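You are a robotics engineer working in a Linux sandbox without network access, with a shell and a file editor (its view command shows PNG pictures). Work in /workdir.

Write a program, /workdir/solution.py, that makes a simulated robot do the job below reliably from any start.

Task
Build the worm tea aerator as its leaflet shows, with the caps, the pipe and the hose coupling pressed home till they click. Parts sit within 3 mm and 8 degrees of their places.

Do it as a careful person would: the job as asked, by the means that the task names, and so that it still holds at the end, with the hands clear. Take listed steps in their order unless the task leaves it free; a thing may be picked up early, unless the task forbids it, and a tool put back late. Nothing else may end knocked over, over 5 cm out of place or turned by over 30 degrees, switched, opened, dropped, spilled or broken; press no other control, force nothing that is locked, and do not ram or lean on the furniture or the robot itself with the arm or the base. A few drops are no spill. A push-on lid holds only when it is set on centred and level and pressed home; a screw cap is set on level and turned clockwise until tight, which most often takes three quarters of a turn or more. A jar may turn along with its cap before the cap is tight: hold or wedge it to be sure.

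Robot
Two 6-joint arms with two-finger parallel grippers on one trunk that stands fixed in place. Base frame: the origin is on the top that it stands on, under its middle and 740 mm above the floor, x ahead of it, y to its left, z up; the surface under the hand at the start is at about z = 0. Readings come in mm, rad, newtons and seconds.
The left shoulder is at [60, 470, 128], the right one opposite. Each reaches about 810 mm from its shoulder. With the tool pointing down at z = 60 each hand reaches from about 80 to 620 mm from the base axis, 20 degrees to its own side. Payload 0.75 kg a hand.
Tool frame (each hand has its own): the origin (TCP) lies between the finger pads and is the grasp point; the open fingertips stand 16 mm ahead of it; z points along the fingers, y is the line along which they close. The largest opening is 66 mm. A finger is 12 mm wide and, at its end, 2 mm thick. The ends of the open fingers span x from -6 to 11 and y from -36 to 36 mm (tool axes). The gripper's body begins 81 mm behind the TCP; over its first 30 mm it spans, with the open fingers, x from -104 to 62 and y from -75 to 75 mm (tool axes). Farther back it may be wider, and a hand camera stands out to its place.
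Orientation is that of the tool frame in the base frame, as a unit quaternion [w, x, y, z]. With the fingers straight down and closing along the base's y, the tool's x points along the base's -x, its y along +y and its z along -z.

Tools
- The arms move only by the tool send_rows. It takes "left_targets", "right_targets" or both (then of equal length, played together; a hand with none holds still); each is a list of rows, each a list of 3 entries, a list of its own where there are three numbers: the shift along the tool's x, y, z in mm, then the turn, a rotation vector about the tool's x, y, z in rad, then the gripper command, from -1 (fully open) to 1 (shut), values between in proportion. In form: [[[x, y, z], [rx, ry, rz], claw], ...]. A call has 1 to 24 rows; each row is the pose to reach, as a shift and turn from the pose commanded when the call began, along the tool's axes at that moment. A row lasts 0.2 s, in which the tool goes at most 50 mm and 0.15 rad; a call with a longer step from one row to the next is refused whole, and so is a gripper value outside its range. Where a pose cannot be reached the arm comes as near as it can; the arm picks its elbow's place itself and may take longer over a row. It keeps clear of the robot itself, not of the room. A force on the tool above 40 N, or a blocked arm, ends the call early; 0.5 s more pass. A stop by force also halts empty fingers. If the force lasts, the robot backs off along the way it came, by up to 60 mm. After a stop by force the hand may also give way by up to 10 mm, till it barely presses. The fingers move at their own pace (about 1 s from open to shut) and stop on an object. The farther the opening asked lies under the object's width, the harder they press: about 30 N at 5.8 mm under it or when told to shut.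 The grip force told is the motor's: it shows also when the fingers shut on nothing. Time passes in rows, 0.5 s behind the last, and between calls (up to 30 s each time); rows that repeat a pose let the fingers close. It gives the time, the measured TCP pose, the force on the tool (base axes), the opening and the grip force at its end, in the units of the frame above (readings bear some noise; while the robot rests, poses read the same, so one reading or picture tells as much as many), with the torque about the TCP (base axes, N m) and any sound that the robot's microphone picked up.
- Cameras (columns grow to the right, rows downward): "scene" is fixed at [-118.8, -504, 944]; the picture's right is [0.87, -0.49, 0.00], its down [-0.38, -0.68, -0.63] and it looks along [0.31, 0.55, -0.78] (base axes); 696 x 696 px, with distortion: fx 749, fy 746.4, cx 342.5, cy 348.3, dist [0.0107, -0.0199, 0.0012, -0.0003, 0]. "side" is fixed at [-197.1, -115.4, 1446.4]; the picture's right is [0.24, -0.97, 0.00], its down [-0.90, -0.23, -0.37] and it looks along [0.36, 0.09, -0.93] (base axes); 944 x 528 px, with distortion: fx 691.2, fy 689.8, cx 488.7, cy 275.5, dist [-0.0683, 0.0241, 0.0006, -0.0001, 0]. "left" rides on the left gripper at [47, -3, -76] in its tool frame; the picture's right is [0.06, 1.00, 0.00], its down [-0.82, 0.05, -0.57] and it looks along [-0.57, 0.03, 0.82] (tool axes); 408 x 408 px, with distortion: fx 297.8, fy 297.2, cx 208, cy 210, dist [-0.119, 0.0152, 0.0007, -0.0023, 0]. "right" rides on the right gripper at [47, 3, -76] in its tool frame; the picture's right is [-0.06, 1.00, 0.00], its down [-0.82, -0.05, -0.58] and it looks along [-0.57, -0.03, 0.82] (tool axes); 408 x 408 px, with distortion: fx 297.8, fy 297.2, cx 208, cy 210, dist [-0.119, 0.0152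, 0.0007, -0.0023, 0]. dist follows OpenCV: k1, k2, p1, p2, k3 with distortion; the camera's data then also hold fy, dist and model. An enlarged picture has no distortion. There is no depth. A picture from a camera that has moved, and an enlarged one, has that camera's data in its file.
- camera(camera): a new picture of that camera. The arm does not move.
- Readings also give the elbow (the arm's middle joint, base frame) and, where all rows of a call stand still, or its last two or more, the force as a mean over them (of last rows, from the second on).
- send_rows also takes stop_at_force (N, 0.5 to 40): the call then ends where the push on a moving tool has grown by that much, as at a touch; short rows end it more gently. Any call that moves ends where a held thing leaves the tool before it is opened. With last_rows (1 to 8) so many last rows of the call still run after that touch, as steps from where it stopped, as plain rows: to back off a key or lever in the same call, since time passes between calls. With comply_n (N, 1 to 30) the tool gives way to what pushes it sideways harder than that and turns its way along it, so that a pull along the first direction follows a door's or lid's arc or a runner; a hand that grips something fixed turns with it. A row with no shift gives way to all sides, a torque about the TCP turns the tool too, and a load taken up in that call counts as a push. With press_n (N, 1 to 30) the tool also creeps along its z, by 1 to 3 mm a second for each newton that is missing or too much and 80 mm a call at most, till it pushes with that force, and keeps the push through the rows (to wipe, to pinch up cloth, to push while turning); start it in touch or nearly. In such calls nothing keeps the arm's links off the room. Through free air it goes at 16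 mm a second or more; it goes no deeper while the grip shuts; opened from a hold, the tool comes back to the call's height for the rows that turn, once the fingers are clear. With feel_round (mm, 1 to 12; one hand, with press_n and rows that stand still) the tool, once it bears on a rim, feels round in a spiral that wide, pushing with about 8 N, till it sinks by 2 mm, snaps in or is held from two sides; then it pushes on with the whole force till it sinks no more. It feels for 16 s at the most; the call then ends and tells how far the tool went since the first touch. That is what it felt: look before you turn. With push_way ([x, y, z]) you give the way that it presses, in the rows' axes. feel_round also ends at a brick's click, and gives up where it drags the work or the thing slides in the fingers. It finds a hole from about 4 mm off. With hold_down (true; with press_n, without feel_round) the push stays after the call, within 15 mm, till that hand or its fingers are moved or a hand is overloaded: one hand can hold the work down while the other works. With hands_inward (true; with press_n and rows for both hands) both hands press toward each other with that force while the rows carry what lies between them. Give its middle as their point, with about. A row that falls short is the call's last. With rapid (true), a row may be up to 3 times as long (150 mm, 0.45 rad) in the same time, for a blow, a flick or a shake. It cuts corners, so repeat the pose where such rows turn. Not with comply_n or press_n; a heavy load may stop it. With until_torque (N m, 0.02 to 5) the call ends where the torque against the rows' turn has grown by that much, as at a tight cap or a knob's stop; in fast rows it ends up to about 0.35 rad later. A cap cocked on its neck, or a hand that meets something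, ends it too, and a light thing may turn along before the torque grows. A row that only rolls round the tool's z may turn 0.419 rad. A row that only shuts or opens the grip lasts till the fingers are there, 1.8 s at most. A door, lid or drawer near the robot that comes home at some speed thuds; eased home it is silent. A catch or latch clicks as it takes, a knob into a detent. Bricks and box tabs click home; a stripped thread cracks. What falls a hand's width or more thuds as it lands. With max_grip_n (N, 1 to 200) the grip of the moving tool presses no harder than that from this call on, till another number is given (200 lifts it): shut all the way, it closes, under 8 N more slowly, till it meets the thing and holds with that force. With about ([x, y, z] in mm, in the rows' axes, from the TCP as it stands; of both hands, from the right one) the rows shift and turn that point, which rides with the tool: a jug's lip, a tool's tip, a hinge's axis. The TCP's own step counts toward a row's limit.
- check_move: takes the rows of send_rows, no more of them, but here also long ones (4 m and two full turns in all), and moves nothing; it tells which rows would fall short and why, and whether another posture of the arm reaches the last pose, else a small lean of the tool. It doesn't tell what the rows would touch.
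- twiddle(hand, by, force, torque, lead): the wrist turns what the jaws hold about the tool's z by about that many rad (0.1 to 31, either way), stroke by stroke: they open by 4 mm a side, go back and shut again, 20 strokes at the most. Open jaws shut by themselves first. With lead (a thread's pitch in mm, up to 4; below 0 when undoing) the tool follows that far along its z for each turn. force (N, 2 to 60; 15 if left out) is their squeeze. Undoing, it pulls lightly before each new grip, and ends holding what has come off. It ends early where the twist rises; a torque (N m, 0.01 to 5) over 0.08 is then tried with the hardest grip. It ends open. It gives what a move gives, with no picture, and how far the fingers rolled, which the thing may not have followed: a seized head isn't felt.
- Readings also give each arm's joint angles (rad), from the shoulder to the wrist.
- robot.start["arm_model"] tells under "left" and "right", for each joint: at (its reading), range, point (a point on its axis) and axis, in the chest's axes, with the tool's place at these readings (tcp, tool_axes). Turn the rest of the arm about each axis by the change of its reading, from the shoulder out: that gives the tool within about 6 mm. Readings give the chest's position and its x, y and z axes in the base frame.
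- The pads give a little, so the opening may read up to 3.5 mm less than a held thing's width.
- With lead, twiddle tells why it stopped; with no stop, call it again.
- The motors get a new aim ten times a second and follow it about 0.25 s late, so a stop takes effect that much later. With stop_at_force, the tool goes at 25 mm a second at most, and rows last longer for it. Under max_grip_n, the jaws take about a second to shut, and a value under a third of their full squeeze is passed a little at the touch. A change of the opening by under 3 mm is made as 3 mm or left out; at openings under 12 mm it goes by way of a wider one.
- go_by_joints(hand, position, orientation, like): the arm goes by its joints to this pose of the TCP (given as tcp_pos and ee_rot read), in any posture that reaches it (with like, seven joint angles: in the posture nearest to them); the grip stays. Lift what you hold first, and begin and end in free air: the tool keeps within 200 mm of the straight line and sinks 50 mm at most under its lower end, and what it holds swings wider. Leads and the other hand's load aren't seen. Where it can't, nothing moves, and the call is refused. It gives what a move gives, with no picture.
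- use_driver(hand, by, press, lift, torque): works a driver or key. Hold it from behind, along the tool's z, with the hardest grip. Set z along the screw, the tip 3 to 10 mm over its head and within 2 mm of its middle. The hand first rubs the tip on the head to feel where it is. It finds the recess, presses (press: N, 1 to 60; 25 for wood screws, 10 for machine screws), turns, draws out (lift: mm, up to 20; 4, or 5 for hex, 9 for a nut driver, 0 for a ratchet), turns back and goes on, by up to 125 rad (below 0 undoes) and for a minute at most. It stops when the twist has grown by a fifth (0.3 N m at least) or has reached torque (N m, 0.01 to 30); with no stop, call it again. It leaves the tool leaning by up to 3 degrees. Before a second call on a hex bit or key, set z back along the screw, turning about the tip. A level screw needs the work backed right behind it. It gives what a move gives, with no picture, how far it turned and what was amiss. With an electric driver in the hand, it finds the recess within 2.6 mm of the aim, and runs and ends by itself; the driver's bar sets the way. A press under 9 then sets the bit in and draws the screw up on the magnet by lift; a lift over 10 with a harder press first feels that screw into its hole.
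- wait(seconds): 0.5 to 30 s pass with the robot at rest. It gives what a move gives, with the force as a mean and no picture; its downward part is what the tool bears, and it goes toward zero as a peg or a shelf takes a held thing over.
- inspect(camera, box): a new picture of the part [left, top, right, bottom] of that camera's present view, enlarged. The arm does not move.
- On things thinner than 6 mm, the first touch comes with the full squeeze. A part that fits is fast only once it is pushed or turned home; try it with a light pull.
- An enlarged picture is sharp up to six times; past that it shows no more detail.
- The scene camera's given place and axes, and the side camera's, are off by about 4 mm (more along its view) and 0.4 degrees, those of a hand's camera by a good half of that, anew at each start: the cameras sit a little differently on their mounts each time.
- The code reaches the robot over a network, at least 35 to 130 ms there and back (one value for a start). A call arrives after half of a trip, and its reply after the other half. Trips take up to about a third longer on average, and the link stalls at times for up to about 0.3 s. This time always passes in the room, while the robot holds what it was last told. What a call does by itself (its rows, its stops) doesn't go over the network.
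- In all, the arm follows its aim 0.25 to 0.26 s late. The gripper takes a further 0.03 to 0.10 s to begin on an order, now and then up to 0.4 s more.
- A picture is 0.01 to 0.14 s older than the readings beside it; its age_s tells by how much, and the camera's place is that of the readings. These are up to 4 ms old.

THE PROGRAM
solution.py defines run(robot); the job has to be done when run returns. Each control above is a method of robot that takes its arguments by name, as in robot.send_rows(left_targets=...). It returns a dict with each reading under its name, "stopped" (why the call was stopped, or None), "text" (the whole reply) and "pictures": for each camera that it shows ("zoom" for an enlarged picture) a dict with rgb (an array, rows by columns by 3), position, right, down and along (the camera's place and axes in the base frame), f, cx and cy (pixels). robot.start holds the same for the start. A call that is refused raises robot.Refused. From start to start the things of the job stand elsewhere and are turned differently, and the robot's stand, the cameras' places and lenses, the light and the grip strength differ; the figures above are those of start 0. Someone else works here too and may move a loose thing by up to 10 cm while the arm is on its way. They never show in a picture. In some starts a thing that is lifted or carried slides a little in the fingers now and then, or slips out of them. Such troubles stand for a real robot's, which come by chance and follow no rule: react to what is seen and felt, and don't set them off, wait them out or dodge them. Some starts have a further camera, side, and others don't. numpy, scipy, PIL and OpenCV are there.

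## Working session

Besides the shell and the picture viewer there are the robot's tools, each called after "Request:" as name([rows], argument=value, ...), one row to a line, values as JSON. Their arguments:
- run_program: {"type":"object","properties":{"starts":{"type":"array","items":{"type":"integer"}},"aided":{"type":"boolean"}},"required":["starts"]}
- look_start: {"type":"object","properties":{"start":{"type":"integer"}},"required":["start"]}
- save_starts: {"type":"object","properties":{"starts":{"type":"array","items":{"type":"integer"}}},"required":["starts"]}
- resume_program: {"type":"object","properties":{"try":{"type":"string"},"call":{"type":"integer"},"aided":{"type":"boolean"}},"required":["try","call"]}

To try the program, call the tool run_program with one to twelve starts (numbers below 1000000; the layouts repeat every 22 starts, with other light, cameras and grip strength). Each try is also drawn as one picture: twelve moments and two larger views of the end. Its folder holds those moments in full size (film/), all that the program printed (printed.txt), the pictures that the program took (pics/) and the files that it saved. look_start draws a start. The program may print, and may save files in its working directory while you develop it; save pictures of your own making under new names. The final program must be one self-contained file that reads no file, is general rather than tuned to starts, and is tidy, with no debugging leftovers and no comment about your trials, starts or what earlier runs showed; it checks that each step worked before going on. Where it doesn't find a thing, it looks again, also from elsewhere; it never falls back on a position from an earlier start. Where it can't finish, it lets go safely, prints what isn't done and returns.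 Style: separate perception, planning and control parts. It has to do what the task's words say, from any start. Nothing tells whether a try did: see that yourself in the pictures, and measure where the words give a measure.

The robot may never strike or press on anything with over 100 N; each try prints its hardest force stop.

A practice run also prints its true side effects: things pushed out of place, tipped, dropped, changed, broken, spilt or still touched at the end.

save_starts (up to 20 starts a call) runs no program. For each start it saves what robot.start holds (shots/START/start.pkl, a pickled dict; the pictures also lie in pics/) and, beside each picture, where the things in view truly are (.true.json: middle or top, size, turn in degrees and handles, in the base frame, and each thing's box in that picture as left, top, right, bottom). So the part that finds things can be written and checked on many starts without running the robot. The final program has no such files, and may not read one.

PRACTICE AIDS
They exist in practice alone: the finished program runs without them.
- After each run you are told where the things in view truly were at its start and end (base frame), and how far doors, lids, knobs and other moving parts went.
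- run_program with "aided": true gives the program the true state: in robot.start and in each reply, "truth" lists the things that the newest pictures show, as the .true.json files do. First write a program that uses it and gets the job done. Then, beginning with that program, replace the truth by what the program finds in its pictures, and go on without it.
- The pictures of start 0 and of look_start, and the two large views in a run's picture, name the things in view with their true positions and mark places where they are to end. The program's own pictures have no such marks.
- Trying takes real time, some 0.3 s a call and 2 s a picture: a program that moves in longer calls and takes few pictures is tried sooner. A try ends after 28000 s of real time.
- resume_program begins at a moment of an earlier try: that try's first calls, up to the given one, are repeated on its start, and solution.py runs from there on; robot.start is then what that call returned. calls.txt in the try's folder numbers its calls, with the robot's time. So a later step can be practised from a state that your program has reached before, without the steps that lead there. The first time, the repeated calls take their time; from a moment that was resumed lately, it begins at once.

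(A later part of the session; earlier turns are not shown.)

```bash
cd /workdir && cat src/g_calibrate.py src/h_route.py src/i_furniture.py
```

```text
from f_arm import *  # DEV


def firmness(place, tilt, axes=np.eye(3)):
    """6 x 6 weight of a nudge from standard deviations in mm and rad along the given axes."""
    weight = np.zeros((6, 6))
    weight[:3, :3] = axes @ np.diag(np.broadcast_to(place, 3) ** -2.0) @ axes.T
    weight[3:, 3:] = axes @ np.diag(np.broadcast_to(tilt, 3) ** -2.0) @ axes.T
    return weight


def measure_mount(arm, views):
    """Where the camera sits on the hand, from the outline of the open fingers."""
    for view in views:
        view.frame, view.covered = arm.told_mount, np.zeros_like(view.covered)
    fit = Fit(views, FingerEdges(WIDE_OPEN), np.eye(4), spans=(25, 18, 12, 8, 5, 3, 2, 2),
              belief=(np.eye(4), firmness(2.5, 0.003)))
    if fit.score > 0.6:
        arm.mount_error = inverse(fit.frame)
    for view in views:
        arm.place_view(view)
    return fit.score


def search_base(view):
    """The base's pose anywhere before the robot: four brass posts on a square."""
    brass = cv2.GaussianBlur(view.paint('brass') * (1 - view.covered), (0, 0), 1.5)
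    step = 2.0
    x, y = np.meshgrid(np.arange(100, 620, step), np.arange(-300, 300, step), indexing='ij')
    evidence = np.zeros(x.shape, np.float32)
    for z in np.linspace(DECK + 8, POST_TOP - 8, 6):
        points = np.stack([x, y, np.full(x.shape, z)], -1)
        evidence += sample(brass, view.pixels(points)) * view.shows(points) / 6
    evidence = np.clip(evidence - cv2.blur(evidence, (13, 13)), 0, 0.45)
    evidence = cv2.GaussianBlur(cv2.dilate(evidence, np.ones((5, 5), np.uint8)), (0, 0), 1.5)
    best = (0, None)
    for heading in np.arange(0, 90, 3) * DEG:
        shifts = np.round(np.array(POSTS) @ turn(UP * heading).T / step).astype(int)
        total = sum(np.roll(evidence, (-dx, -dy), (0, 1)) for dx, dy, _ in shifts)
        cell = np.unravel_index(np.argmax(total), total.shape)
        if total[cell] > best[0]:
            best = (total[cell], pose(turn(UP * heading), (x[cell], y[cell], 0)))
    return None if best[1] is None else fit_base(view, best[1], reach=6)


def fit_base(view, guess, reach=40):
    fit = Fit([view], BASE, slide(view, BASE, guess, reach), spans=(10, 8, 6, 4, 2.5, 2, 2))
    return fit if fit.score > 0.5 and fit.count > 60 else None


def calibrate(arms, sightings, base):
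    """Joint errors of the arms and the base's pose that agree with all sightings (arm, view, fit) of the base."""
    spread = np.r_[np.array([0.8, 0.5, 0.5, 1.8, 1.8, 1.8]) * DEG, np.array([0.03, 0.03, 0.15]) * DEG]
    spread = np.r_[np.tile(spread, len(arms)), 30, 30, 0.3]
    roots = [np.linalg.cholesky(np.linalg.inv(np.linalg.inv(fit.weight / 4 + 1e-6 * np.eye(6))
                                              + np.diag([0.3 ** 2] * 3 + [0.0015 ** 2] * 3))).T for _, _, fit in sightings]

    def base_of(values):
        return nudged(base, np.r_[values[-3:-1], 0, 0, 0, values[-1]])

    def misses(scaled):
        values, rows = scaled * spread, []
        for (arm, view, fit), root in zip(sightings, roots):
            camera = arm.camera_pose(view.read_q, values[9 * arms.index(arm):][:9])
            rows.append(root @ difference(fit.seen_from @ inverse(camera) @ base_of(values), fit.frame))
        return np.array(rows)

    scaled = np.zeros(len(spread))
    for round_ in range(5):
        miss = misses(scaled)
        trust = (1 if round_ < 2 else 1 / np.sqrt(1 + (miss ** 2).sum(1, keepdims=True) / 16)) * np.ones(miss.shape)
        slopes = np.array([((misses(scaled + e * 1e-3) - miss) * trust).ravel() * 1e3 for e in np.eye(len(spread))]).T
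        scaled -= np.linalg.solve(slopes.T @ slopes + np.eye(len(spread)), slopes.T @ (miss * trust).ravel() + scaled)
    for index, arm in enumerate(arms):
        arm.errors = (scaled * spread)[9 * index:][:9]
    return base_of(scaled * spread), norm(misses(scaled), axis=1)
from g_calibrate import *  # DEV

# ======================================================================================
# Planning: ways through free air
# ======================================================================================


def link_balls(kinematics, q):
    """Centres of balls along the upper arm and the forearm."""
    points = kinematics.chain(q)[1]
    return np.r_[np.linspace(points[1], points[2], 7)[3:], np.linspace(points[2], points[3], 8)[1:]]


LINK_RADII = np.array([35, 35, 38, 45, 40, 35, 35, 35, 38, 38, 38], float)


def room_along(arm, postures, balls, blocks):
    """Room around the arm and the balls that ride on its tool, for each posture."""
    hand = placed([arm.kinematics.tool(q) for q in postures], balls)
    links = np.array([link_balls(arm.kinematics, q) for q in postures])
    return np.minimum(clearance(hand, balls[:, 3], blocks), clearance(links, LINK_RADII, blocks))


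def sweep(arm, a, b):
    """About how far the hand travels between two postures."""
    reach = norm((arm.kinematics.tool(a)[:3, 3] + arm.kinematics.tool(b)[:3, 3]) / 2 - arm.kinematics.shoulder)
    return norm((b - a) * [reach + 40, reach, 420, 220, 220, 130])


def route(arm, goal, balls, blocks, margin=14.0):
    """Postures to pass on a clear way to the goal, lowest way first; None if there is no such way."""
    start, kinematics = arm.q, arm.kinematics
    ends = room_along(arm, [start, goal], balls, blocks)
    known = {}

    def clear(a, b):
        key = a.tobytes() + b.tobytes()
        if key not in known:
            postures = np.linspace(a, b, int(sweep(arm, a, b) / 14) + 2)
            needed = [min(margin, ends[0] - 1.5 + 0.1 * sweep(arm, start, q), ends[1] - 1.5 + 0.1 * sweep(arm, q, goal))
                      for q in postures]
            known[key] = np.all(room_along(arm, postures, balls, blocks) >= needed)
        return known[key]

    heights = sorted(itertools.product((0, 35, 70, 120, 180, 260), repeat=2), key=sum)
    for detour in (False, True):
        for first, second in heights:
            way = [start, kinematics.raised(start, first) if first else start,
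                   kinematics.raised(goal, second) if second else goal, goal]
            if detour:
                middle = (way[1] + way[2]) / 2
                way.insert(2, np.r_[middle[0], -0.6, 1.7, middle[3:]])
            legs = [(a, b) for a, b in zip(way, way[1:]) if a is not b]
            if all(clear(a, b) for a, b in sorted(legs, key=lambda leg: sweep(arm, *leg))):
                return [b for _, b in legs]
    return None


def viewing_pose(arm, point, distance, heading, lean, off_axis=0.0):
    """Tool pose from which the camera sees the point, `off_axis` toward the picture's free upper half."""
    axes = tool_axes(heading, lean)
    sight = arm.mount[:3, :3] @ [0, -math.sin(off_axis), math.cos(off_axis)]
    return pose(axes, point - axes @ (arm.mount[:3, 3] + distance * sight))


def bearing(arm, point):
    way = np.asarray(point)[:2] - arm.kinematics.shoulder[:2]
    return math.atan2(way[1], way[0])
from h_route import *  # DEV

# ======================================================================================
# Perception: what stands on the bench besides the parts
# ======================================================================================

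BOARD_TOP = 9.0


class Slab:
    """A flat box with its origin in the middle of its underside; fits like a Shape."""
    paints = ['wood']

    def __init__(self, half_x, half_y):
        self.half = np.array([half_x, half_y, 0.0])

    def edges(self, eye, spacing):
        found = []
        for out in (EX, EY, -EX, -EY):
            along = np.cross(UP, out)
            length = abs(along @ self.half) - 3
            foot = out * self.half + along * np.linspace(-length, length, min(int(length / spacing), 50) + 2)[:, None]
            facing = (eye - out * self.half) @ out > 0.15 * eye[2]
            for z, outline in ((0, True), (BOARD_TOP, False)) if facing else ((BOARD_TOP, True),):
                found.append(np.c_[foot + UP * z, np.tile(np.r_[along, out, outline], (len(foot), 1))])
        found = np.concatenate(found)
        return found[:, :3], found[:, 3:6], found[:, 6:9], found[:, 9] > 0, np.zeros(len(found), int)


def pegs(*rows):
    return [(x, y, 'wood', [(0, BOARD_TOP), (r, BOARD_TOP), (r, BOARD_TOP + h), (0, BOARD_TOP + h)])
            for x, ys, r, h in rows for y in ys]


BOARD = Slab(99.5, 119.5)
HOLDER, HOLDER_TOP = np.array([60.0, -75.0, 0.0]), 40.0
SMALL_PEGS = Shape(*pegs(*[(x, (-93, -31, 31, 93), 4.5, h) for x, h in ((-65, 6), (0, 6), (66, 14))]))
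LARGE_PEGS = Shape(*pegs((-50, (-80, 0, 80), 6.5, 9), (50, (60,), 6.5, 9)),
                   (*HOLDER[:2], 'wood', np.array(ring(9.15, 13.6, HOLDER_TOP - BOARD_TOP)) + [0, BOARD_TOP]))
LEAFLET_SLOPE, LEAFLET_SLANT = 54 * DEG, 300.0


class Board:
    """One of the two wooden trays that the kit came on."""

    def __init__(self, frame, pegs):
        self.frame, self.pegs = frame, pegs

    def covers(self, point, border=0.0):
        return np.all(np.abs(carry(inverse(self.frame), point)[:2]) < BOARD.half[:2] + border)

    def blocks(self):
        found = [Block(self.frame @ pose(None, UP * (BOARD_TOP - 20) / 2), (*BOARD.half[:2], (BOARD_TOP + 20) / 2))]
        for x, y, profile in self.pegs.solids:
            found.append(column(*carry(self.frame, (x, y, 0))[:2], *profile.max(0)))
        return found

    def refit(self, view):
        fit = Fit([view], BOARD, self.frame, spans=(7 * view.scale(self.frame[:3, 3]) ** 0.5, 5, 3, 2),
                  belief=(self.frame, firmness([3, 3, 0.3], [0.001, 0.001, 0.01])))
        if fit.count > 25 and fit.score > 0.4:
            self.frame = levelled(fit.frame)


def levelled(frame):
    return pose(turn(UP * math.atan2(frame[1, 0], frame[0, 0])), frame[:3, 3] * [1, 1, 0])


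class Plan:
    """A grid over the bench, as seen from above."""

    def __init__(self, step=2.0, x=(40, 680), y=(-680, 680)):
        self.step = step
        self.x, self.y = np.meshgrid(np.arange(*x, step), np.arange(*y, step), indexing='ij')

    def points(self, z):
        return np.stack([self.x, self.y, np.full(self.x.shape, float(z))], -1)

    def place(self, row, column):
        return np.array([self.x[0, 0] + row * self.step, self.y[0, 0] + column * self.step, 0.0])

    def mosaic(self, views, layer, z):
        """Mean of a picture layer over the views that show each cell, near and steep views counting most."""
        points, total, weight = self.points(z), 0.0, 1e-6
        for view in views:
            px = view.pixels(points)
            steep = ((view.eye[2] - z) / norm(points - view.eye, axis=-1)) ** 6
            share = view.shows(points) * (sample(view.covered, px) < 0.5) * steep
            total, weight = total + share * sample(layer(view), px), weight + share
        return total / weight, weight > 0.03


def find_boards(views):
    """The boards, from board-sized patches of wood; their pegs tell which is which and how it is turned."""
    plan = Plan()
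    wood = plan.mosaic(views, lambda view: view.paint('wood'), BOARD_TOP)[0] > 0.5
    wood = cv2.morphologyEx(wood.astype(np.uint8), cv2.MORPH_OPEN, np.ones((5, 5), np.uint8))
    boards = []
    for contour in cv2.findContours(wood, cv2.RETR_EXTERNAL, cv2.CHAIN_APPROX_SIMPLE)[0]:
        (column, row), sides, angle = cv2.minAreaRect(contour)
        middle = plan.place(row, column)
        if min(sides) * plan.step < 150 or max(sides) * plan.step > 290 or abs(middle[1]) > 540:
            continue
        near = sorted(views, key=lambda view: (not view.shows(middle), norm(view.eye - middle)))[:5]
        turned = [pose(turn(UP * (quarter - angle) * DEG), middle) for quarter in (0, 90)]
        frame = levelled(max((Fit(near, BOARD, guess, spans=(12, 8, 5, 2.5, 2),
                                  belief=(guess, firmness([10, 10, 1], [0.003, 0.003, 0.1]))) for guess in turned),
                             key=lambda fit: fit.score).frame)
        options = [Board(frame @ pose(turn(UP * half)), pegs) for half in (0, math.pi) for pegs in (SMALL_PEGS, LARGE_PEGS)]
        boards.append(max(options, key=lambda board: peg_evidence(near, board)))
    return boards


def peg_evidence(views, board):
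    """Mean strength of the colour steps along the pegs' edges, the taller pegs counting more."""
    matches = [m for m in (Edges(view, board.pegs, board.frame, 2.5, spacing=2.0) for view in views) if m.count]
    return sum(m.merit.sum() for m in matches) / (sum(m.count for m in matches) + 10)


def find_leaflets(views):
    """Frames at the middle of the leaflets' lower edges, where the bench's grey steps up to the paper's white."""
    plan = Plan(x=(300, 700))
    light, seen = plan.mosaic(views, lambda view: np.log(view.tone[..., 2] + 10), 3.0)
    plain = plan.mosaic(views, lambda view: view.paint('grey'), 3.0)[0] * seen
    light, plain = (cv2.blur(layer.astype(np.float32), (3, 4)) for layer in (light, plain))
    rise = np.roll(light, -3, 0) - np.roll(light, 4, 0)
    rise = np.clip(rise, -0.1, 0.2) * np.roll(plain, -3, 0) * np.roll(plain, 4, 0)
    rows, columns = np.indices(rise.shape)
    span, found = int(410 / plan.step), []
    for _ in range(2):
        best = (0.045, None)
        for slope in np.arange(-0.25, 0.25, 0.006):
            slanted = sample(rise, np.stack([columns, rows + slope * (columns - rise.shape[1] / 2)], -1))
            total = cv2.blur(slanted, (span, 1), borderType=cv2.BORDER_CONSTANT)
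            row, column = np.unravel_index(np.argmax(total), total.shape)
            if total[row, column] > best[0]:
                best = (total[row, column], (row + slope * (column - rise.shape[1] / 2), column, slope))
        if best[1]:
            row, column, slope = best[1]
            found.append(pose(turn(-UP * math.atan(slope)), plan.place(row, column)))
            rise[:, max(column - span // 2 - 10, 0):column + span // 2 + 10] = 0
    return found


def leaflet_block(frame):
    face = frame @ pose(turn(EY * (math.pi / 2 - LEAFLET_SLOPE))) @ pose(None, (30, 0, LEAFLET_SLANT / 2))
    return Block(face, (30, 245, LEAFLET_SLANT / 2), margin=4.0)


def find_pots(views):
    """Middles of the patches of earthenware that are too wide to be parts."""
    plan = Plan(step=3.0)
    clay = plan.mosaic(views, lambda view: np.maximum(view.paint('orange'), view.paint('red')), 40.0)[0] > 0.45
    width, found = cv2.distanceTransform(clay.astype(np.uint8), cv2.DIST_L2, 3) * plan.step, []
    while width.max() > 22:
        row, column = np.unravel_index(np.argmax(width), width.shape)
        found.append(plan.place(row, column))
        cv2.circle(width, (int(column), int(row)), int(36 / plan.step), 0, -1)
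    return found
```

```bash
cd /workdir && cat src/j_spot.py src/k_scene.py solution.py
```

```text
from i_furniture import *  # DEV

# ======================================================================================
# Perception: finding a part in a picture
# ======================================================================================


def resting_axes(kind):
    """Ways in which a part may have come to rest: upright, propped up, lying and upside down."""
    propped = [unit(UP + 0.4 * level(k * math.pi / 3)) for k in range(6)]
    lying = [level(k * math.pi / 8) for k in range(8)]
    axes = [UP] + propped + lying
    return axes if kind.either_way else axes + [-axis for axis in axes]


def colour_layer(view, kind):
    if kind is COUPLING:
        return cv2.morphologyEx(view.paint('brass'), cv2.MORPH_CLOSE, np.ones((9, 9), np.uint8))
    return view.paint('mesh' if kind is BASKET else kind.paint)


def coarse(view, kind, scale):
    """The view at a size that suits the search for this kind."""
    return view.reduced((1.1 if kind is BASKET else 2.2) / scale)


def filled(mask):
    contours = cv2.findContours(mask.astype(np.uint8), cv2.RETR_EXTERNAL, cv2.CHAIN_APPROX_SIMPLE)[0]
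    return cv2.drawContours(np.zeros(mask.shape, np.uint8), contours, -1, 1, -1)


class Patch:
    """The pixels of a kind's colour around one place, holes filled, and those that nothing hides."""

    def __init__(self, view, kind, pixel, radius, hidden):
        self.view, self.kind = view, kind
        near = cv2.circle(np.zeros(hidden.shape, np.uint8), (int(pixel[0]), int(pixel[1])), int(radius), 1, -1)
        self.open = near & ~hidden
        self.mask = filled(self.open & (colour_layer(view, kind) > 0.45)) & self.open
        count, labels, stats, middles = cv2.connectedComponentsWithStats(self.mask)
        self.middle = np.array(pixel, float)
        if count > 1:
            best = 1 + np.argmax(stats[1:, 4] / (1 + (norm(middles[1:] - pixel, axis=1) / radius * 3) ** 2))
            self.mask, self.middle = (labels == best).astype(np.uint8), middles[best]

    def outline(self, frame):
        return silhouette(self.view, self.kind.shape, frame) & self.open

    def overlap(self, frame):
        outline = self.outline(frame)
        return cv2.countNonZero(outline & self.mask) / max(cv2.countNonZero(outline | self.mask), 1)

    def guess(self, axis, ground):
        """The part with this axis, resting at the given height, laid over the patch."""
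        z, pixel = ground + self.kind.depth(axis), self.middle
        for _ in range(2):
            frame = axis_pose(self.view.at_height(pixel, z)[0], axis)
            moments = cv2.moments(self.outline(frame), True)
            if moments['m00']:
                pixel = pixel + self.middle - np.array([moments['m10'], moments['m01']]) / moments['m00']
        return axis_pose(self.view.at_height(pixel, z)[0], axis)


def refine(view, kind, frame, others, slack=4.0, tilt=0.3):
    """Fit a part from a guess that may be `slack` mm off."""
    first = float(np.clip(slack * view.scale(frame[:3, 3]), 4, 24))
    spans = [span for span in (first, 0.7 * first, 0.45 * first, 0.25 * first) if span > 3.2] + [3, 2]
    belief = (frame, firmness([2 * slack, 2 * slack, slack], tilt))
    return Fit([view], kind.shape, frame, spans, belief, others)


def identify(view, patch, ground, others, known=None, thorough=False):
    """The pose that best explains a patch of the (coarse) view: its fit, with `overlap` and `merit` added."""
    kind = patch.kind

    def judged(guess):
        fit = refine(patch.view, kind, guess, others)
        if view is not patch.view:
            fit = refine(view, kind, fit.frame, others, slack=1.2, tilt=0.1)
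        fit.overlap = patch.overlap(fit.frame)
        afloat = max(abs(fit.frame[2, 3] - kind.depth(fit.frame[:3, 2]) - ground) - 9, 0)
        fit.merit = fit.score + 0.5 * fit.overlap - 0.02 * afloat
        return fit

    fits = [] if known is None else [judged(known)]
    if fits and fits[0].score > 0.75 and fits[0].overlap > 0.8 and not thorough:
        return fits[0]
    guesses = [patch.guess(axis, ground) for axis in resting_axes(kind)]
    overlaps = np.array([patch.overlap(guess) + 0.1 * (abs(guess[2, 2]) > 0.99) for guess in guesses])
    if overlaps.max() < 0.5 and not fits:
        return None
    tried = []
    for index in np.argsort(-overlaps):
        if len(tried) < (10 if thorough else 6) and all(guesses[index][:3, 2] @ axis < 0.97 for axis in tried):
            fits.append(judged(guesses[index]))
            tried.append(guesses[index][:3, 2])
    most = max(fit.count for fit in fits) + 1
    return max(fits, key=lambda fit: fit.merit - fit.score + (fit.support - 0.35 * fit.count) / most)


def seeds(view, kind, free, scale):
    """Pixels amid patches of the kind's colour that are about as large as the part, the best first."""
    size = kind.radius * scale
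    mask = filled(free & (colour_layer(view, kind) > 0.45))
    width = cv2.distanceTransform(cv2.copyMakeBorder(mask, 1, 1, 1, 1, cv2.BORDER_CONSTANT), cv2.DIST_L2, 3)[1:-1, 1:-1]
    least = 0.5 * min(kind.radius, kind.half + 4) * scale
    wide = cv2.dilate((width > 1.9 * size).astype(np.uint8), np.ones((int(5 * size) | 1,) * 2, np.uint8))
    width, found = cv2.GaussianBlur(width * (1 - wide), (0, 0), 1.5), []
    while width.max() > least and len(found) < 8:
        row, column = np.unravel_index(np.argmax(width), width.shape)
        found.append(np.array([column, row]))
        cv2.circle(width, (int(column), int(row)), int(1.3 * size), 0, -1)
    return found
from j_spot import *  # DEV

# ======================================================================================
# Perception: all that is known of the bench
# ======================================================================================

SEARCH_ORDER = (BASKET, STONE, COUPLING, COLLAR, LID, CAP, GASKET)      # tall parts hide low ones
LEAST_MERIT = {BASKET: 0.85}
POT = Shape((0, 0, 'orange', [(0, 0), (28, 0), (38, 60), (0, 60)]))


def footprint(view, shape, frame):
    return cv2.dilate(silhouette(view, shape, frame), np.ones((5, 5), np.uint8)) > 0


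def resized(mask, view):
    return cv2.resize(mask.astype(np.uint8), (view.width, view.height), interpolation=cv2.INTER_NEAREST) > 0


class Part:
    def __init__(self, kind, frame, sharpness=0.0):
        self.kind, self.sharpness = kind, sharpness
        self.frame = frame
        self.sightings = []

    @property
    def frame(self):
        return self._frame

    @frame.setter
    def frame(self, frame):
        axis = frame[:3, 2]
        self._frame = axis_pose(frame[:3, 3], -axis if self.kind.either_way and axis[2] < 0 else axis)

    @property
    def middle(self):
        return self.frame[:3, 3]

    @property
    def axis(self):
        return self.frame[:3, 2]

    def block(self, margin=0.0):
        return Block(self.frame, (self.kind.radius, self.kind.half), margin)


class Scene:
    def __init__(self):
        self.base = None
        self.boards, self.leaflets, self.pots = [], [], []
        self.loose = []
        self.built = []                      # (kind, pose on the base)

    def ground(self, point):
        """Height of what lies under a point; halfway on a board's edge."""
        if self.base is not None and norm((point - self.base[:3, 3])[:2]) < DECK_RADIUS:
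            return DECK
        return sum(BOARD_TOP / 2 * board.covers(point, border) for board in self.boards for border in (-12, 12))

    def on_bench(self, points):
        """Could a loose part lie at these points?"""
        x, y = points[..., 0], points[..., 1]
        free = (x > -60) & (x < 640) & (np.abs(y) < 640) & (np.hypot(x, y) > 62) & (np.hypot(x - 60, np.abs(y) - 470) > 100)
        for leaflet in self.leaflets:
            local = carry(inverse(leaflet), points)
            free &= (local[..., 0] < 12) | (np.abs(local[..., 1]) > 245)
        for pot in self.pots:
            free &= np.hypot(x - pot[0], y - pot[1]) > 42
        return free

    def assembly(self):
        """Shapes and poses of the base and of what is built on it."""
        return [] if self.base is None else [(BASE, self.base)] + [(kind.shape, self.base @ seat) for kind, seat in self.built]

    def neighbours(self, point, without=None):
        """Shapes and poses that may hide a part at the point."""
        shapes = [(part.kind.shape, part.frame) for part in self.loose
                  if part is not without and norm((part.middle - point)[:2]) < 3 * part.kind.size + 30]
        shapes += [(board.pegs, board.frame) for board in self.boards if board.covers(point, 30)]
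        return shapes + [item for item in self.assembly() if norm((item[1][:3, 3] - point)[:2]) < 150]

    def observe(self, view, kinds=SEARCH_ORDER, thorough=False):
        """Bring the loose parts of these kinds up to date with a picture; returns those that it shows."""
        grid = np.stack(np.meshgrid(np.arange(4, view.width, 8), np.arange(4, view.height, 8)), -1)
        spots = view.at_height(grid, 12.0).reshape(*grid.shape[:2], 3)
        near = self.on_bench(spots) & (norm(spots - view.eye, axis=-1) < 1.35 * view.eye[2] + 40)
        middle = spots[len(spots) // 2, spots.shape[1] // 2]
        hidden = view.covered > 0.5
        for shape, frame in self.assembly() + [(POT, pose(None, pot)) for pot in self.pots]:
            hidden |= footprint(view, shape, frame)
        seen = []
        for kind in SEARCH_ORDER:
            small = coarse(view, kind, view.scale(middle))
            if kind in kinds:
                for pixel in seeds(small, kind, resized(near, small) & ~resized(hidden, small), small.scale(middle)):
                    part = self.spot(view, small, kind, pixel, resized(hidden, small), seen, thorough)
                    if part:
                        seen.append(part)
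                        hidden |= footprint(view, kind.shape, part.sightings[-1][1].frame)
            for part in [part for part in self.loose if part.kind is kind and part not in seen]:
                if self.is_gone(small, part, resized(hidden, small)):
                    self.loose.remove(part)
                else:
                    hidden |= footprint(view, kind.shape, part.frame)
        return seen

    def spot(self, view, small, kind, pixel, hidden, seen, thorough):
        """The part, known or new, at a pixel of the coarse view; or None."""
        if hidden[pixel[1], pixel[0]]:
            return None
        point = small.at_height(pixel, 5 + kind.half)[0]
        same = [part for part in self.loose if part.kind is kind and part not in seen]
        known = min(same, key=lambda part: norm(part.middle - point), default=None)
        if known and norm((known.middle - point)[:2]) > kind.size + 6:
            known = None
        patch = Patch(small, kind, pixel, (2 if kind is COUPLING else 1.6) * kind.size * small.scale(point), hidden)
        fit = identify(view, patch, self.ground(point), self.neighbours(point, known), known and known.frame, thorough)
        if not fit:
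            return None
        whole = silhouette(small, kind.shape, fit.frame)
        shown = (whole & ~hidden).sum() / max(whole.sum(), 1) * view.shows(kind.corners(fit.frame)).mean()
        self.last = (kind.name, fit.frame[:3, 3], fit.frame[:3, 2], fit.score, fit.overlap, fit.merit, shown)  # DEV
        getattr(self, 'log', []).append(self.last)  # DEV
        if fit.merit < LEAST_MERIT.get(kind, 0.9) or shown < 0.6 or not self.on_bench(fit.frame[:3, 3]):
            return None
        sharpness = view.scale(point) ** 0.5 * shown ** 2 * fit.merit ** 2
        part = known or Part(kind, fit.frame)
        if sharpness > 0.8 * part.sharpness or norm(part.middle - fit.frame[:3, 3]) > 12:
            part.frame, part.sharpness = fit.frame, sharpness
        part.sightings.append((view, fit))
        if not known:
            self.loose.append(part)
        return part

    def is_gone(self, view, part, hidden):
        """Does the picture show the part's place bare?"""
        whole = silhouette(view, part.kind.shape, part.frame) > 0
        shown = whole & ~hidden
        if not view.shows(part.middle, 12) or shown.sum() <= 0.6 * whole.sum():
            return False
        return colour_layer(view, part.kind)[shown].mean() < 0.15
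import sys; sys.path.insert(0,'/workdir/src')
import pickle,time
from h_route import *
np.set_printoptions(precision=2,suppress=True,linewidth=170)
def print(*a): pass
def run(robot):
    arms=[Arm(robot,s) for s in('left','right')]
    LOG=[]
    cam,ins=robot.camera,robot.inspect
    last={}
    class Proxy:
        start=robot.start; Refused=robot.Refused
        def __getattr__(s,n): return getattr(robot,n)
        def camera(s,**k): last['r']=robot.camera(**k); return last['r']
        def inspect(s,**k): last['r']=robot.inspect(**k); return last['r']
    for a in arms: a.robot=Proxy()
    def look(arm,tag,at=None):
        v=arm.look(at); r=last['r']
        LOG.append(dict(side=arm.side,tag=tag,pic=list(r['pictures'].values())[0],read_q=v.read_q,gap=v.gap,truth=r.get('truth')))
        return v
    def go(arm,T):
        q=arm.kinematics.posture(T)
        if q is None: print('unreachable',T[:3,3]); return False
        arm.follow([q],pace=45); return True
    def polar(arm,r,az,z,lean):
        h=az*DEG*(1 if arm.side=='left' else -1)
        return pose(tool_axes(h,lean*DEG),arm.kinematics.shoulder*[1,1,0]+r*level(h)+UP*z)
    for arm in arms:
        if arm.tool[2,3]<270: arm.follow([arm.kinematics.raised(arm.q,280-arm.tool[2,3])],pace=45)
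    for arm in arms[::-1]: go(arm,polar(arm,220,0,270,-10))
    sight=[]; base=None
    for arm in arms:
        go(arm,polar(arm,430,-60,265,-5))
        v=look(arm,'find'); print('mount',measure_mount(arm,[v]),arm.mount_error[:3,3])
        fit=search_base(v)
        if fit is None: print('no base'); go(arm,polar(arm,220,0,270,-10)); continue
        b=fit.frame; print('base',b[:3,3],fit.score)
        c=b[:3,3]+UP*50; h=bearing(arm,c); views=[v]
        sight.append((arm,v,fit))
        rel=inverse(v.frame)@b
        for dist,dh,lean,off in ((300,0,0,.2),(270,.7,5,.15),(270,-.7,5,.15),(230,0,25,.15),(240,0,-5,.1),(330,0,20,.15)):
            T=viewing_pose(arm,c,dist,h+dh,lean*DEG,off)
            if T[2,3]<190: T=shifted(T,UP*(190-T[2,3]))
            if abs(T[1,3]-c[1])>170 and T[2,3]<230: T=shifted(T,UP*(230-T[2,3]))
            if not go(arm,T): continue
            v=look(arm,'base',carry(b,[(x*85,y*85,z) for x,y in((1,0),(0,1),(-1,0),(0,-1)) for z in(20,92)])); views.append(v)
            f=fit_base(v,b,reach=60)
            print(arm.side,T[:3,3],None if f is None else (f.score,f.count,f.frame[:3,3]))
            if f is not None: sight.append((arm,v,f))
        go(arm,polar(arm,430,-60,265,-5))
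        go(arm,polar(arm,220,0,270,-10))
        base=pose(turn(UP*math.atan2(b[1,0],b[0,0])),b[:3,3]*[1,1,0])
    base,miss=calibrate(arms,sight,base)
    print('base',base[:3,3],math.atan2(base[1,0],base[0,0])/DEG,miss)
    for arm in arms: print(arm.errors/DEG)
    for arm in arms:
        seen={}
        for r,az in [(170,0),(170,-65),(330,-72),(450,-70),(450,-45),(330,-35),(330,0)]:
            if not go(arm,polar(arm,r,az,260,-15 if r<400 else -8)): continue
            v=look(arm,'survey'); tr=LOG[-1]['truth']
            if arm.side=='right':
                m=((v.paint('brass')*(1-v.covered))>.4).astype(np.uint8)
                n,lab,st,ce=cv2.connectedComponentsWithStats(m)
                for i in sorted(range(1,n),key=lambda i:-st[i,4])[:6]:
                    p=v.at_height(ce[i],12)[0]
                    if 120<st[i,4]<1500 and norm(p-base[:3,3])>190 or 120<st[i,4]<1500 and norm(p-base[:3,3])>110 and v.eye[2]>0 and norm((v.eye-p)[:2])<120:
                        if p[0]<500 and p[1]<-40 and norm(p-v.eye)<450: look(arm,('brass',tuple(p.round())),p+40*np.r_[np.eye(3),-np.eye(3)])
            things=tr['things'] if isinstance(tr,dict) else tr
            for t in things or []:
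                if 'centre' not in t: continue
                c=np.array(t['centre']); key=(t['name'],tuple(t['centre']))
                px=v.pixels(c)
                if max(t['size'])>170 or not v.shows(c,25) or v.covered[int(px[1]),int(px[0])] or norm(c-v.eye)>420 or seen.get(key,0)>=(1 if 'gasket' in key[0] or 'stone' in key[0] else 2): continue
                seen[key]=seen.get(key,0)+1
                s=max(t['size'])*.5+15
                look(arm,key,c+s*np.r_[np.eye(3),-np.eye(3)])
        print(seen.keys())
        go(arm,polar(arm,220,0,270,-10))
    pickle.dump(dict(log=LOG,base=base,arms={a.side:(a.errors,a.mount_error,a.told_mount) for a in arms},start=robot.start),open('log.pkl','wb'))
```

```bash
cd /workdir && cat dv.py det.py meas.py cal3.py tmp/show.py; ls runs tmp | head -100
```

```text
"""dev helpers"""
import sys,glob,json,pickle,os
import numpy as np, cv2
from PIL import Image
np.set_printoptions(precision=2,suppress=True,linewidth=170)
def loadpic(f):
    f=f[:-4] if f.endswith('.png') else f
    d=json.load(open(f+'.json')); d['rgb']=np.array(Image.open(f+'.png').convert('RGB')); return d
def truth(s):
    T={}
    for f in glob.glob(f'/workdir/shots/{s%22}/pics/*.true.json'):
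        for t in json.load(open(f))['things']: T[(t['name'],tuple(t['centre']))]=t
    return list(T.values())
def start(s): return pickle.load(open(f'/workdir/shots/{s}/start.pkl','rb'))
from mont import mont
def survey(run):
    """views of a survey run, placed by its calibration"""
    sys.path.insert(0,'/workdir/src')
    import h_route as H
    L=pickle.load(open(glob.glob(f'/workdir/runs/{run}/log.pkl')[0],'rb'))
    class R: start=L['start']
    arms={}
    for s in('left','right'):
        a=arms[s]=H.Arm(R,s); a.errors,a.mount_error,a.told_mount=L['arms'][s]
    out=[]; W={s:np.median([H.usual_grey(e['pic']['rgb']) for e in L['log'] if e['side']==s and e['tag'] in('find','survey')],axis=0) for s in arms}
    for e in L['log']:
        v=H.View(e['pic'],W[e['side']]); v.read_q,v.gap,v.tag,v.side,v.truth=e['read_q'],e['gap'],e['tag'],e['side'],e['truth']
        out.append(arms[e['side']].place_view(v))
    c=f'/workdir/runs/{run}/recal.pkl'
    if not os.path.exists(c):
        sg=[(arms[v.side],v,H.fit_base(v,H.shifted(L['base'],[0,0,-4.5]),20)) for v in out if v.tag in('base','find')]
        base,miss=H.calibrate(list(arms.values()),[g for g in sg if g[2]],L['base'])
        pickle.dump((base,{s:a.errors for s,a in arms.items()}),open(c,'wb'))
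    base,E=pickle.load(open(c,'rb'))
    for s in E: arms[s].errors=E[s]
    for v in out: arms[v.side].place_view(v)
    return out,arms,base
RUNS={0:'007_start0',2:'007_start2',**{s:'008_start%d'%s for s in(1,3,6,7,8,10,13,14,15,18)}}
from meas import *
from k_scene import *
import time
NM={'rubber gasket':GASKET,'air stone':STONE,'stone cap':CAP,'air pipe':PIPE,'spacer collar':COLLAR,'mesh basket':BASKET,'basket lid':LID}
def build(s):
    V,arms,base=survey(RUNS[s]); S=[v for v in V if v.tag in('survey','find')]
    sc=Scene(); sc.base=base; sc.boards=find_boards(S); sc.leaflets=find_leaflets(S); sc.pots=find_pots(S); sc.log=[]
    t=time.time()
    for k in (SEARCH_ORDER[:1],SEARCH_ORDER[1:]):
        for v in S: sc.observe(v,k)
    return sc,V,arms,time.time()-t
def compare(s,sc,verbose=True):
    T=[t for t in truth(s) if t['name'] in NM and t['name']!='air pipe']; used=[]; out=[]
    for t in T:
        c=np.array(t['centre']); P=[p for p in sc.loose if p.kind is NM[t['name']] and norm(p.middle-c)<25]
        if not P: out.append('MISS %s %s'%(t['name'],c)); continue
        p=min(P,key=lambda p:norm(p.middle-c)); used.append(p); tilt=angle_between(p.axis,UP)/DEG; tt=t['tilt']
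        if p.kind.either_way: tt=min(tt,180-tt)
        if abs(tilt-tt)>8 or abs(p.middle[2]-c[2])>6: out.append('%s %s d%s tilt %d/%d n%d'%(p.kind.name,c,(p.middle-c).round(),tilt,tt,len(p.sightings)))
    for p in sc.loose:
        if p not in used: out.append('EXTRA %s %s %s n%d m%.2f'%(p.kind.name,p.middle.round(),p.axis.round(1),len(p.sightings),max(f.merit for _,f in p.sightings)))
    print(s,*out,sep='\n   ')
def zooms(s,sc,V):
    T={tuple(t['centre']):t for t in truth(s)}; ms=[]
    for i,v in enumerate(V):
        if not isinstance(v.tag,tuple) or v.tag[0]=='air pipe' or (v.tag[0]=='brass' and abs(v.tag[1][1])>600): continue
        k=NM.get(v.tag[0],COUPLING); c=np.array(v.tag[1]); sc.log=[]; t0=time.time()
        seen=[p for p in sc.observe(v,[k],True) if norm(p.middle-c)<28]
        if not seen: print('   zoom',i,'none',k.name,c,[(np.round(l[3:],2)) for l in sc.log]); continue
        f=seen[0].sightings[-1][1]; tilt=angle_between(f.frame[:3,2],UP)/DEG; tt=90 if k is COUPLING else T[v.tag[1]]['tilt']
        if k.either_way: tt=min(tt,180-tt); tilt=min(tilt,180-tilt)
        ms.append((k.name[:3],round(float(f.merit),2)))
        if abs(tilt-tt)>3.5 or f.merit<1.05: print('   zoom',i,k.name,c,'tilt %d/%d'%(tilt,tt),'score %.2f iou %.2f t %.1f'%(f.score,f.overlap,time.time()-t0))
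if __name__=='__main__':
    for s in map(int,sys.argv[1:]):
        sc,V,arms,t=build(s); print('time',round(t,1)); compare(s,sc); zooms(s,sc,V)
import sys; sys.path.insert(0,'/workdir/src')
from dv import *
from d_parts import *
from scipy.optimize import least_squares
def draw(view,shape,T,img=None,up=1,col=(0,255,0)):
    if img is None: img=cv2.resize(view.rgb,None,fx=up,fy=up,interpolation=cv2.INTER_CUBIC) if up!=1 else view.rgb.copy()
    P,Tn,N,o,idx=shape.edges(carry(inverse(T),view.eye),5/view.scale(T[:3,3])/up)
    for (u,v),oo in zip((view.pixels(carry(T,P))+.5)*up-.5,o):
        cv2.circle(img,(int(round(u*16)),int(round(v*16))),8,col if oo else (255,0,255),-1,cv2.LINE_AA,4)
    return img
def search(view,shape,T,rng,sp=4):
    P,Tn,N,o,idx=shape.edges(carry(inverse(T),view.eye),sp/view.scale(T[:3,3]))
    W=carry(T,P); ok=view.shows(W,4); W=W[ok]; Tn=Tn[ok]@T[:3,:3].T
    px=view.pixels(W); t=unit(view.pixels(W+Tn*.1)-px); n=np.c_[t[:,1],-t[:,0]]
    s=np.arange(-rng-1,rng+1.01,.5)
    L=sum(sample(view.tone,px[:,None]+n[:,None]*s[None,:,None]+t[:,None]*k) for k in(-1.5,0,1.5))/3
    g=norm(L[:,2:]-L[:,:-2],axis=2); s=s[1:-1]
    k=np.argmax(g[:,1:-1]*np.exp(-.5*(s[1:-1]/rng)**2),1)+1; i=np.arange(len(k))
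    a,b,c=g[i,k-1],g[i,k],g[i,k+1]; good=(b>=a)&(b>=c)&(b>1.5)
    off=s[k]+.25*(a-c)/np.minimum(a-2*b+c,-1e-6)
    return (px+n*off[:,None])[good], n[good], b[good]
def fitdims(items,x0,rngs=(12,8,5,3,2,2),prior=None):
    """items(x)-> list of (view,shape,T)"""
    from scipy.spatial import cKDTree
    x=np.array(x0,float)
    for rng in rngs:
        obs=[search(v,s,T,rng) for v,s,T in items(x)]
        def res(xx):
            out=[]
            for (v,s,T),(q,n,b) in zip(items(xx),obs):
                P,Tn,*_=s.edges(carry(inverse(T),v.eye),2/v.scale(T[:3,3]))
                W=carry(T,P); px=v.pixels(W); t=unit(v.pixels(W+Tn@T[:3,:3].T*.1)-px)
                m=np.c_[t[:,1],-t[:,0]]
                d,j=cKDTree(np.c_[px,np.abs(m)*10]).query(np.c_[q,np.abs(n)*10])
                out.append(((q-px[j])*m[j]).sum(1)*np.sign((m[j]*n).sum(1))*np.minimum(b/5,1))
            if prior is not None: out.append((xx-x0)*prior)
            return np.concatenate(out)
        def jac(xx):
            return np.array([(res(xx+e*.1)-res(xx-e*.1))/.2 for e in np.eye(len(xx))]).T
        r=least_squares(res,x,jac,loss='cauchy',f_scale=rng/4,max_nfev=4); x=r.x
    return x,np.median(np.abs(r.fun))
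from meas import *
from g_calibrate import *
SH={'gasket':Shape((0,0,'black',ring(5.6,16,12))),'air stone':Shape((0,0,'blue',ring(5.55,14.5,45))),'collar':Shape((0,0,'red',ring(8.7,15,22))),'cap':Shape((0,0,'orange',[(0,-8.5),(12,-8.5),(12,6.3),(9.4,8.5),(0,8.5)]))}
for r in(0,2):
    V,arms,base=survey('007_start%d'%r)
    obs=[]
    for v in V:
        if v.tag in('base',):
            f=fit_base(v,base,20)
            if f: obs.append((v,f,None))
        elif isinstance(v.tag,tuple):
            k=[k for k in SH if k in v.tag[0]]
            if not k: continue
            c=np.array(v.tag[1]); c[2]=c[2]-(.5 if k[0] in('cap','air stone') else 0)
            f=Fit([v],SH[k[0]],slide(v,SH[k[0]],axis_pose(c),60),spans=(20,14,10,6,4,2.5,2))
            if f.score>.7 and f.frame[2,2]>.99: obs.append((v,f,c))
    def res(x,show=False):
        out=[x[:18]/np.tile(np.r_[np.array([1,1,1,2,2,2,.03,.05,.4])*DEG],2)]
        for v,f,c in obs:
            a=arms[v.side]; cam=a.camera_pose(v.read_q,x[:9] if v.side=='left' else x[9:18])
            T=cam@inverse(f.seen_from)@f.frame
            if c is None: d=difference(T,nudged(base,np.r_[x[18:21],0,0,x[21]])); out.append(d*[2,2,1.5,300,300,300])
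            else:
                d=T[:3,3]-c; out.append(d@cam[:3,:3]*[2,2,.7])
            if show: print(v.side,v.tag,out[-1])
        return np.concatenate(out)
    x=least_squares(res,np.zeros(22),x_scale=np.r_[np.ones(18)*.01,1,1,1,.01],loss='soft_l1').x
    res(x,r==2); print(x[:9]/DEG,x[9:18]/DEG,base[:3,3]+x[18:21],x[21]/DEG+math.atan2(base[1,0],base[0,0])/DEG)
import sys; sys.path.insert(0,'/workdir')
from det import *
ims=[];lab=[];C={}
for a in sys.argv[1:]:
    s,i=map(int,a.split(':'))
    if s not in C:
        V,arms,base=survey(RUNS[s]); S=[v for v in V if v.tag in('survey','find')]
        sc=Scene(); sc.base=base; sc.boards=find_boards(S); C[s]=V,sc
    V,sc=C[s]; v=V[i]; k=NM.get(v.tag[0],COUPLING); sc.loose=[]; sc.log=[]
    seen=sc.observe(v,[k],True); im=v.rgb.copy()
    for l in sc.log: draw(v,k.shape,axis_pose(l[1],l[2]),im)
    ims.append(im); lab.append(a+' '+' '.join('%d %.2f %.2f'%(angle_between(l[2],UP)/DEG,l[3],l[4]) for l in sc.log))
mont(ims,'tmp/m.png',5,280,lab)
runs:
002_start0
003_start0
004_start0
004_start22
004_start44
005_start44
006_start44
007_start0
007_start2
008_start1
008_start10
008_start13
008_start14
008_start15
008_start18
008_start3
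008_start6
008_start7
008_start8

tmp:
a.png
b.png
boards.pkl
brd.py
brd2.py
cal.pkl
col.py
col2.py
cover.py
det0.pkl
det1.pkl
det2.pkl
det3.pkl
det6.pkl
det7.pkl
furn.py
m.png
m1.png
m2.png
mos.py
o1
o2
show.py
tex.py
```

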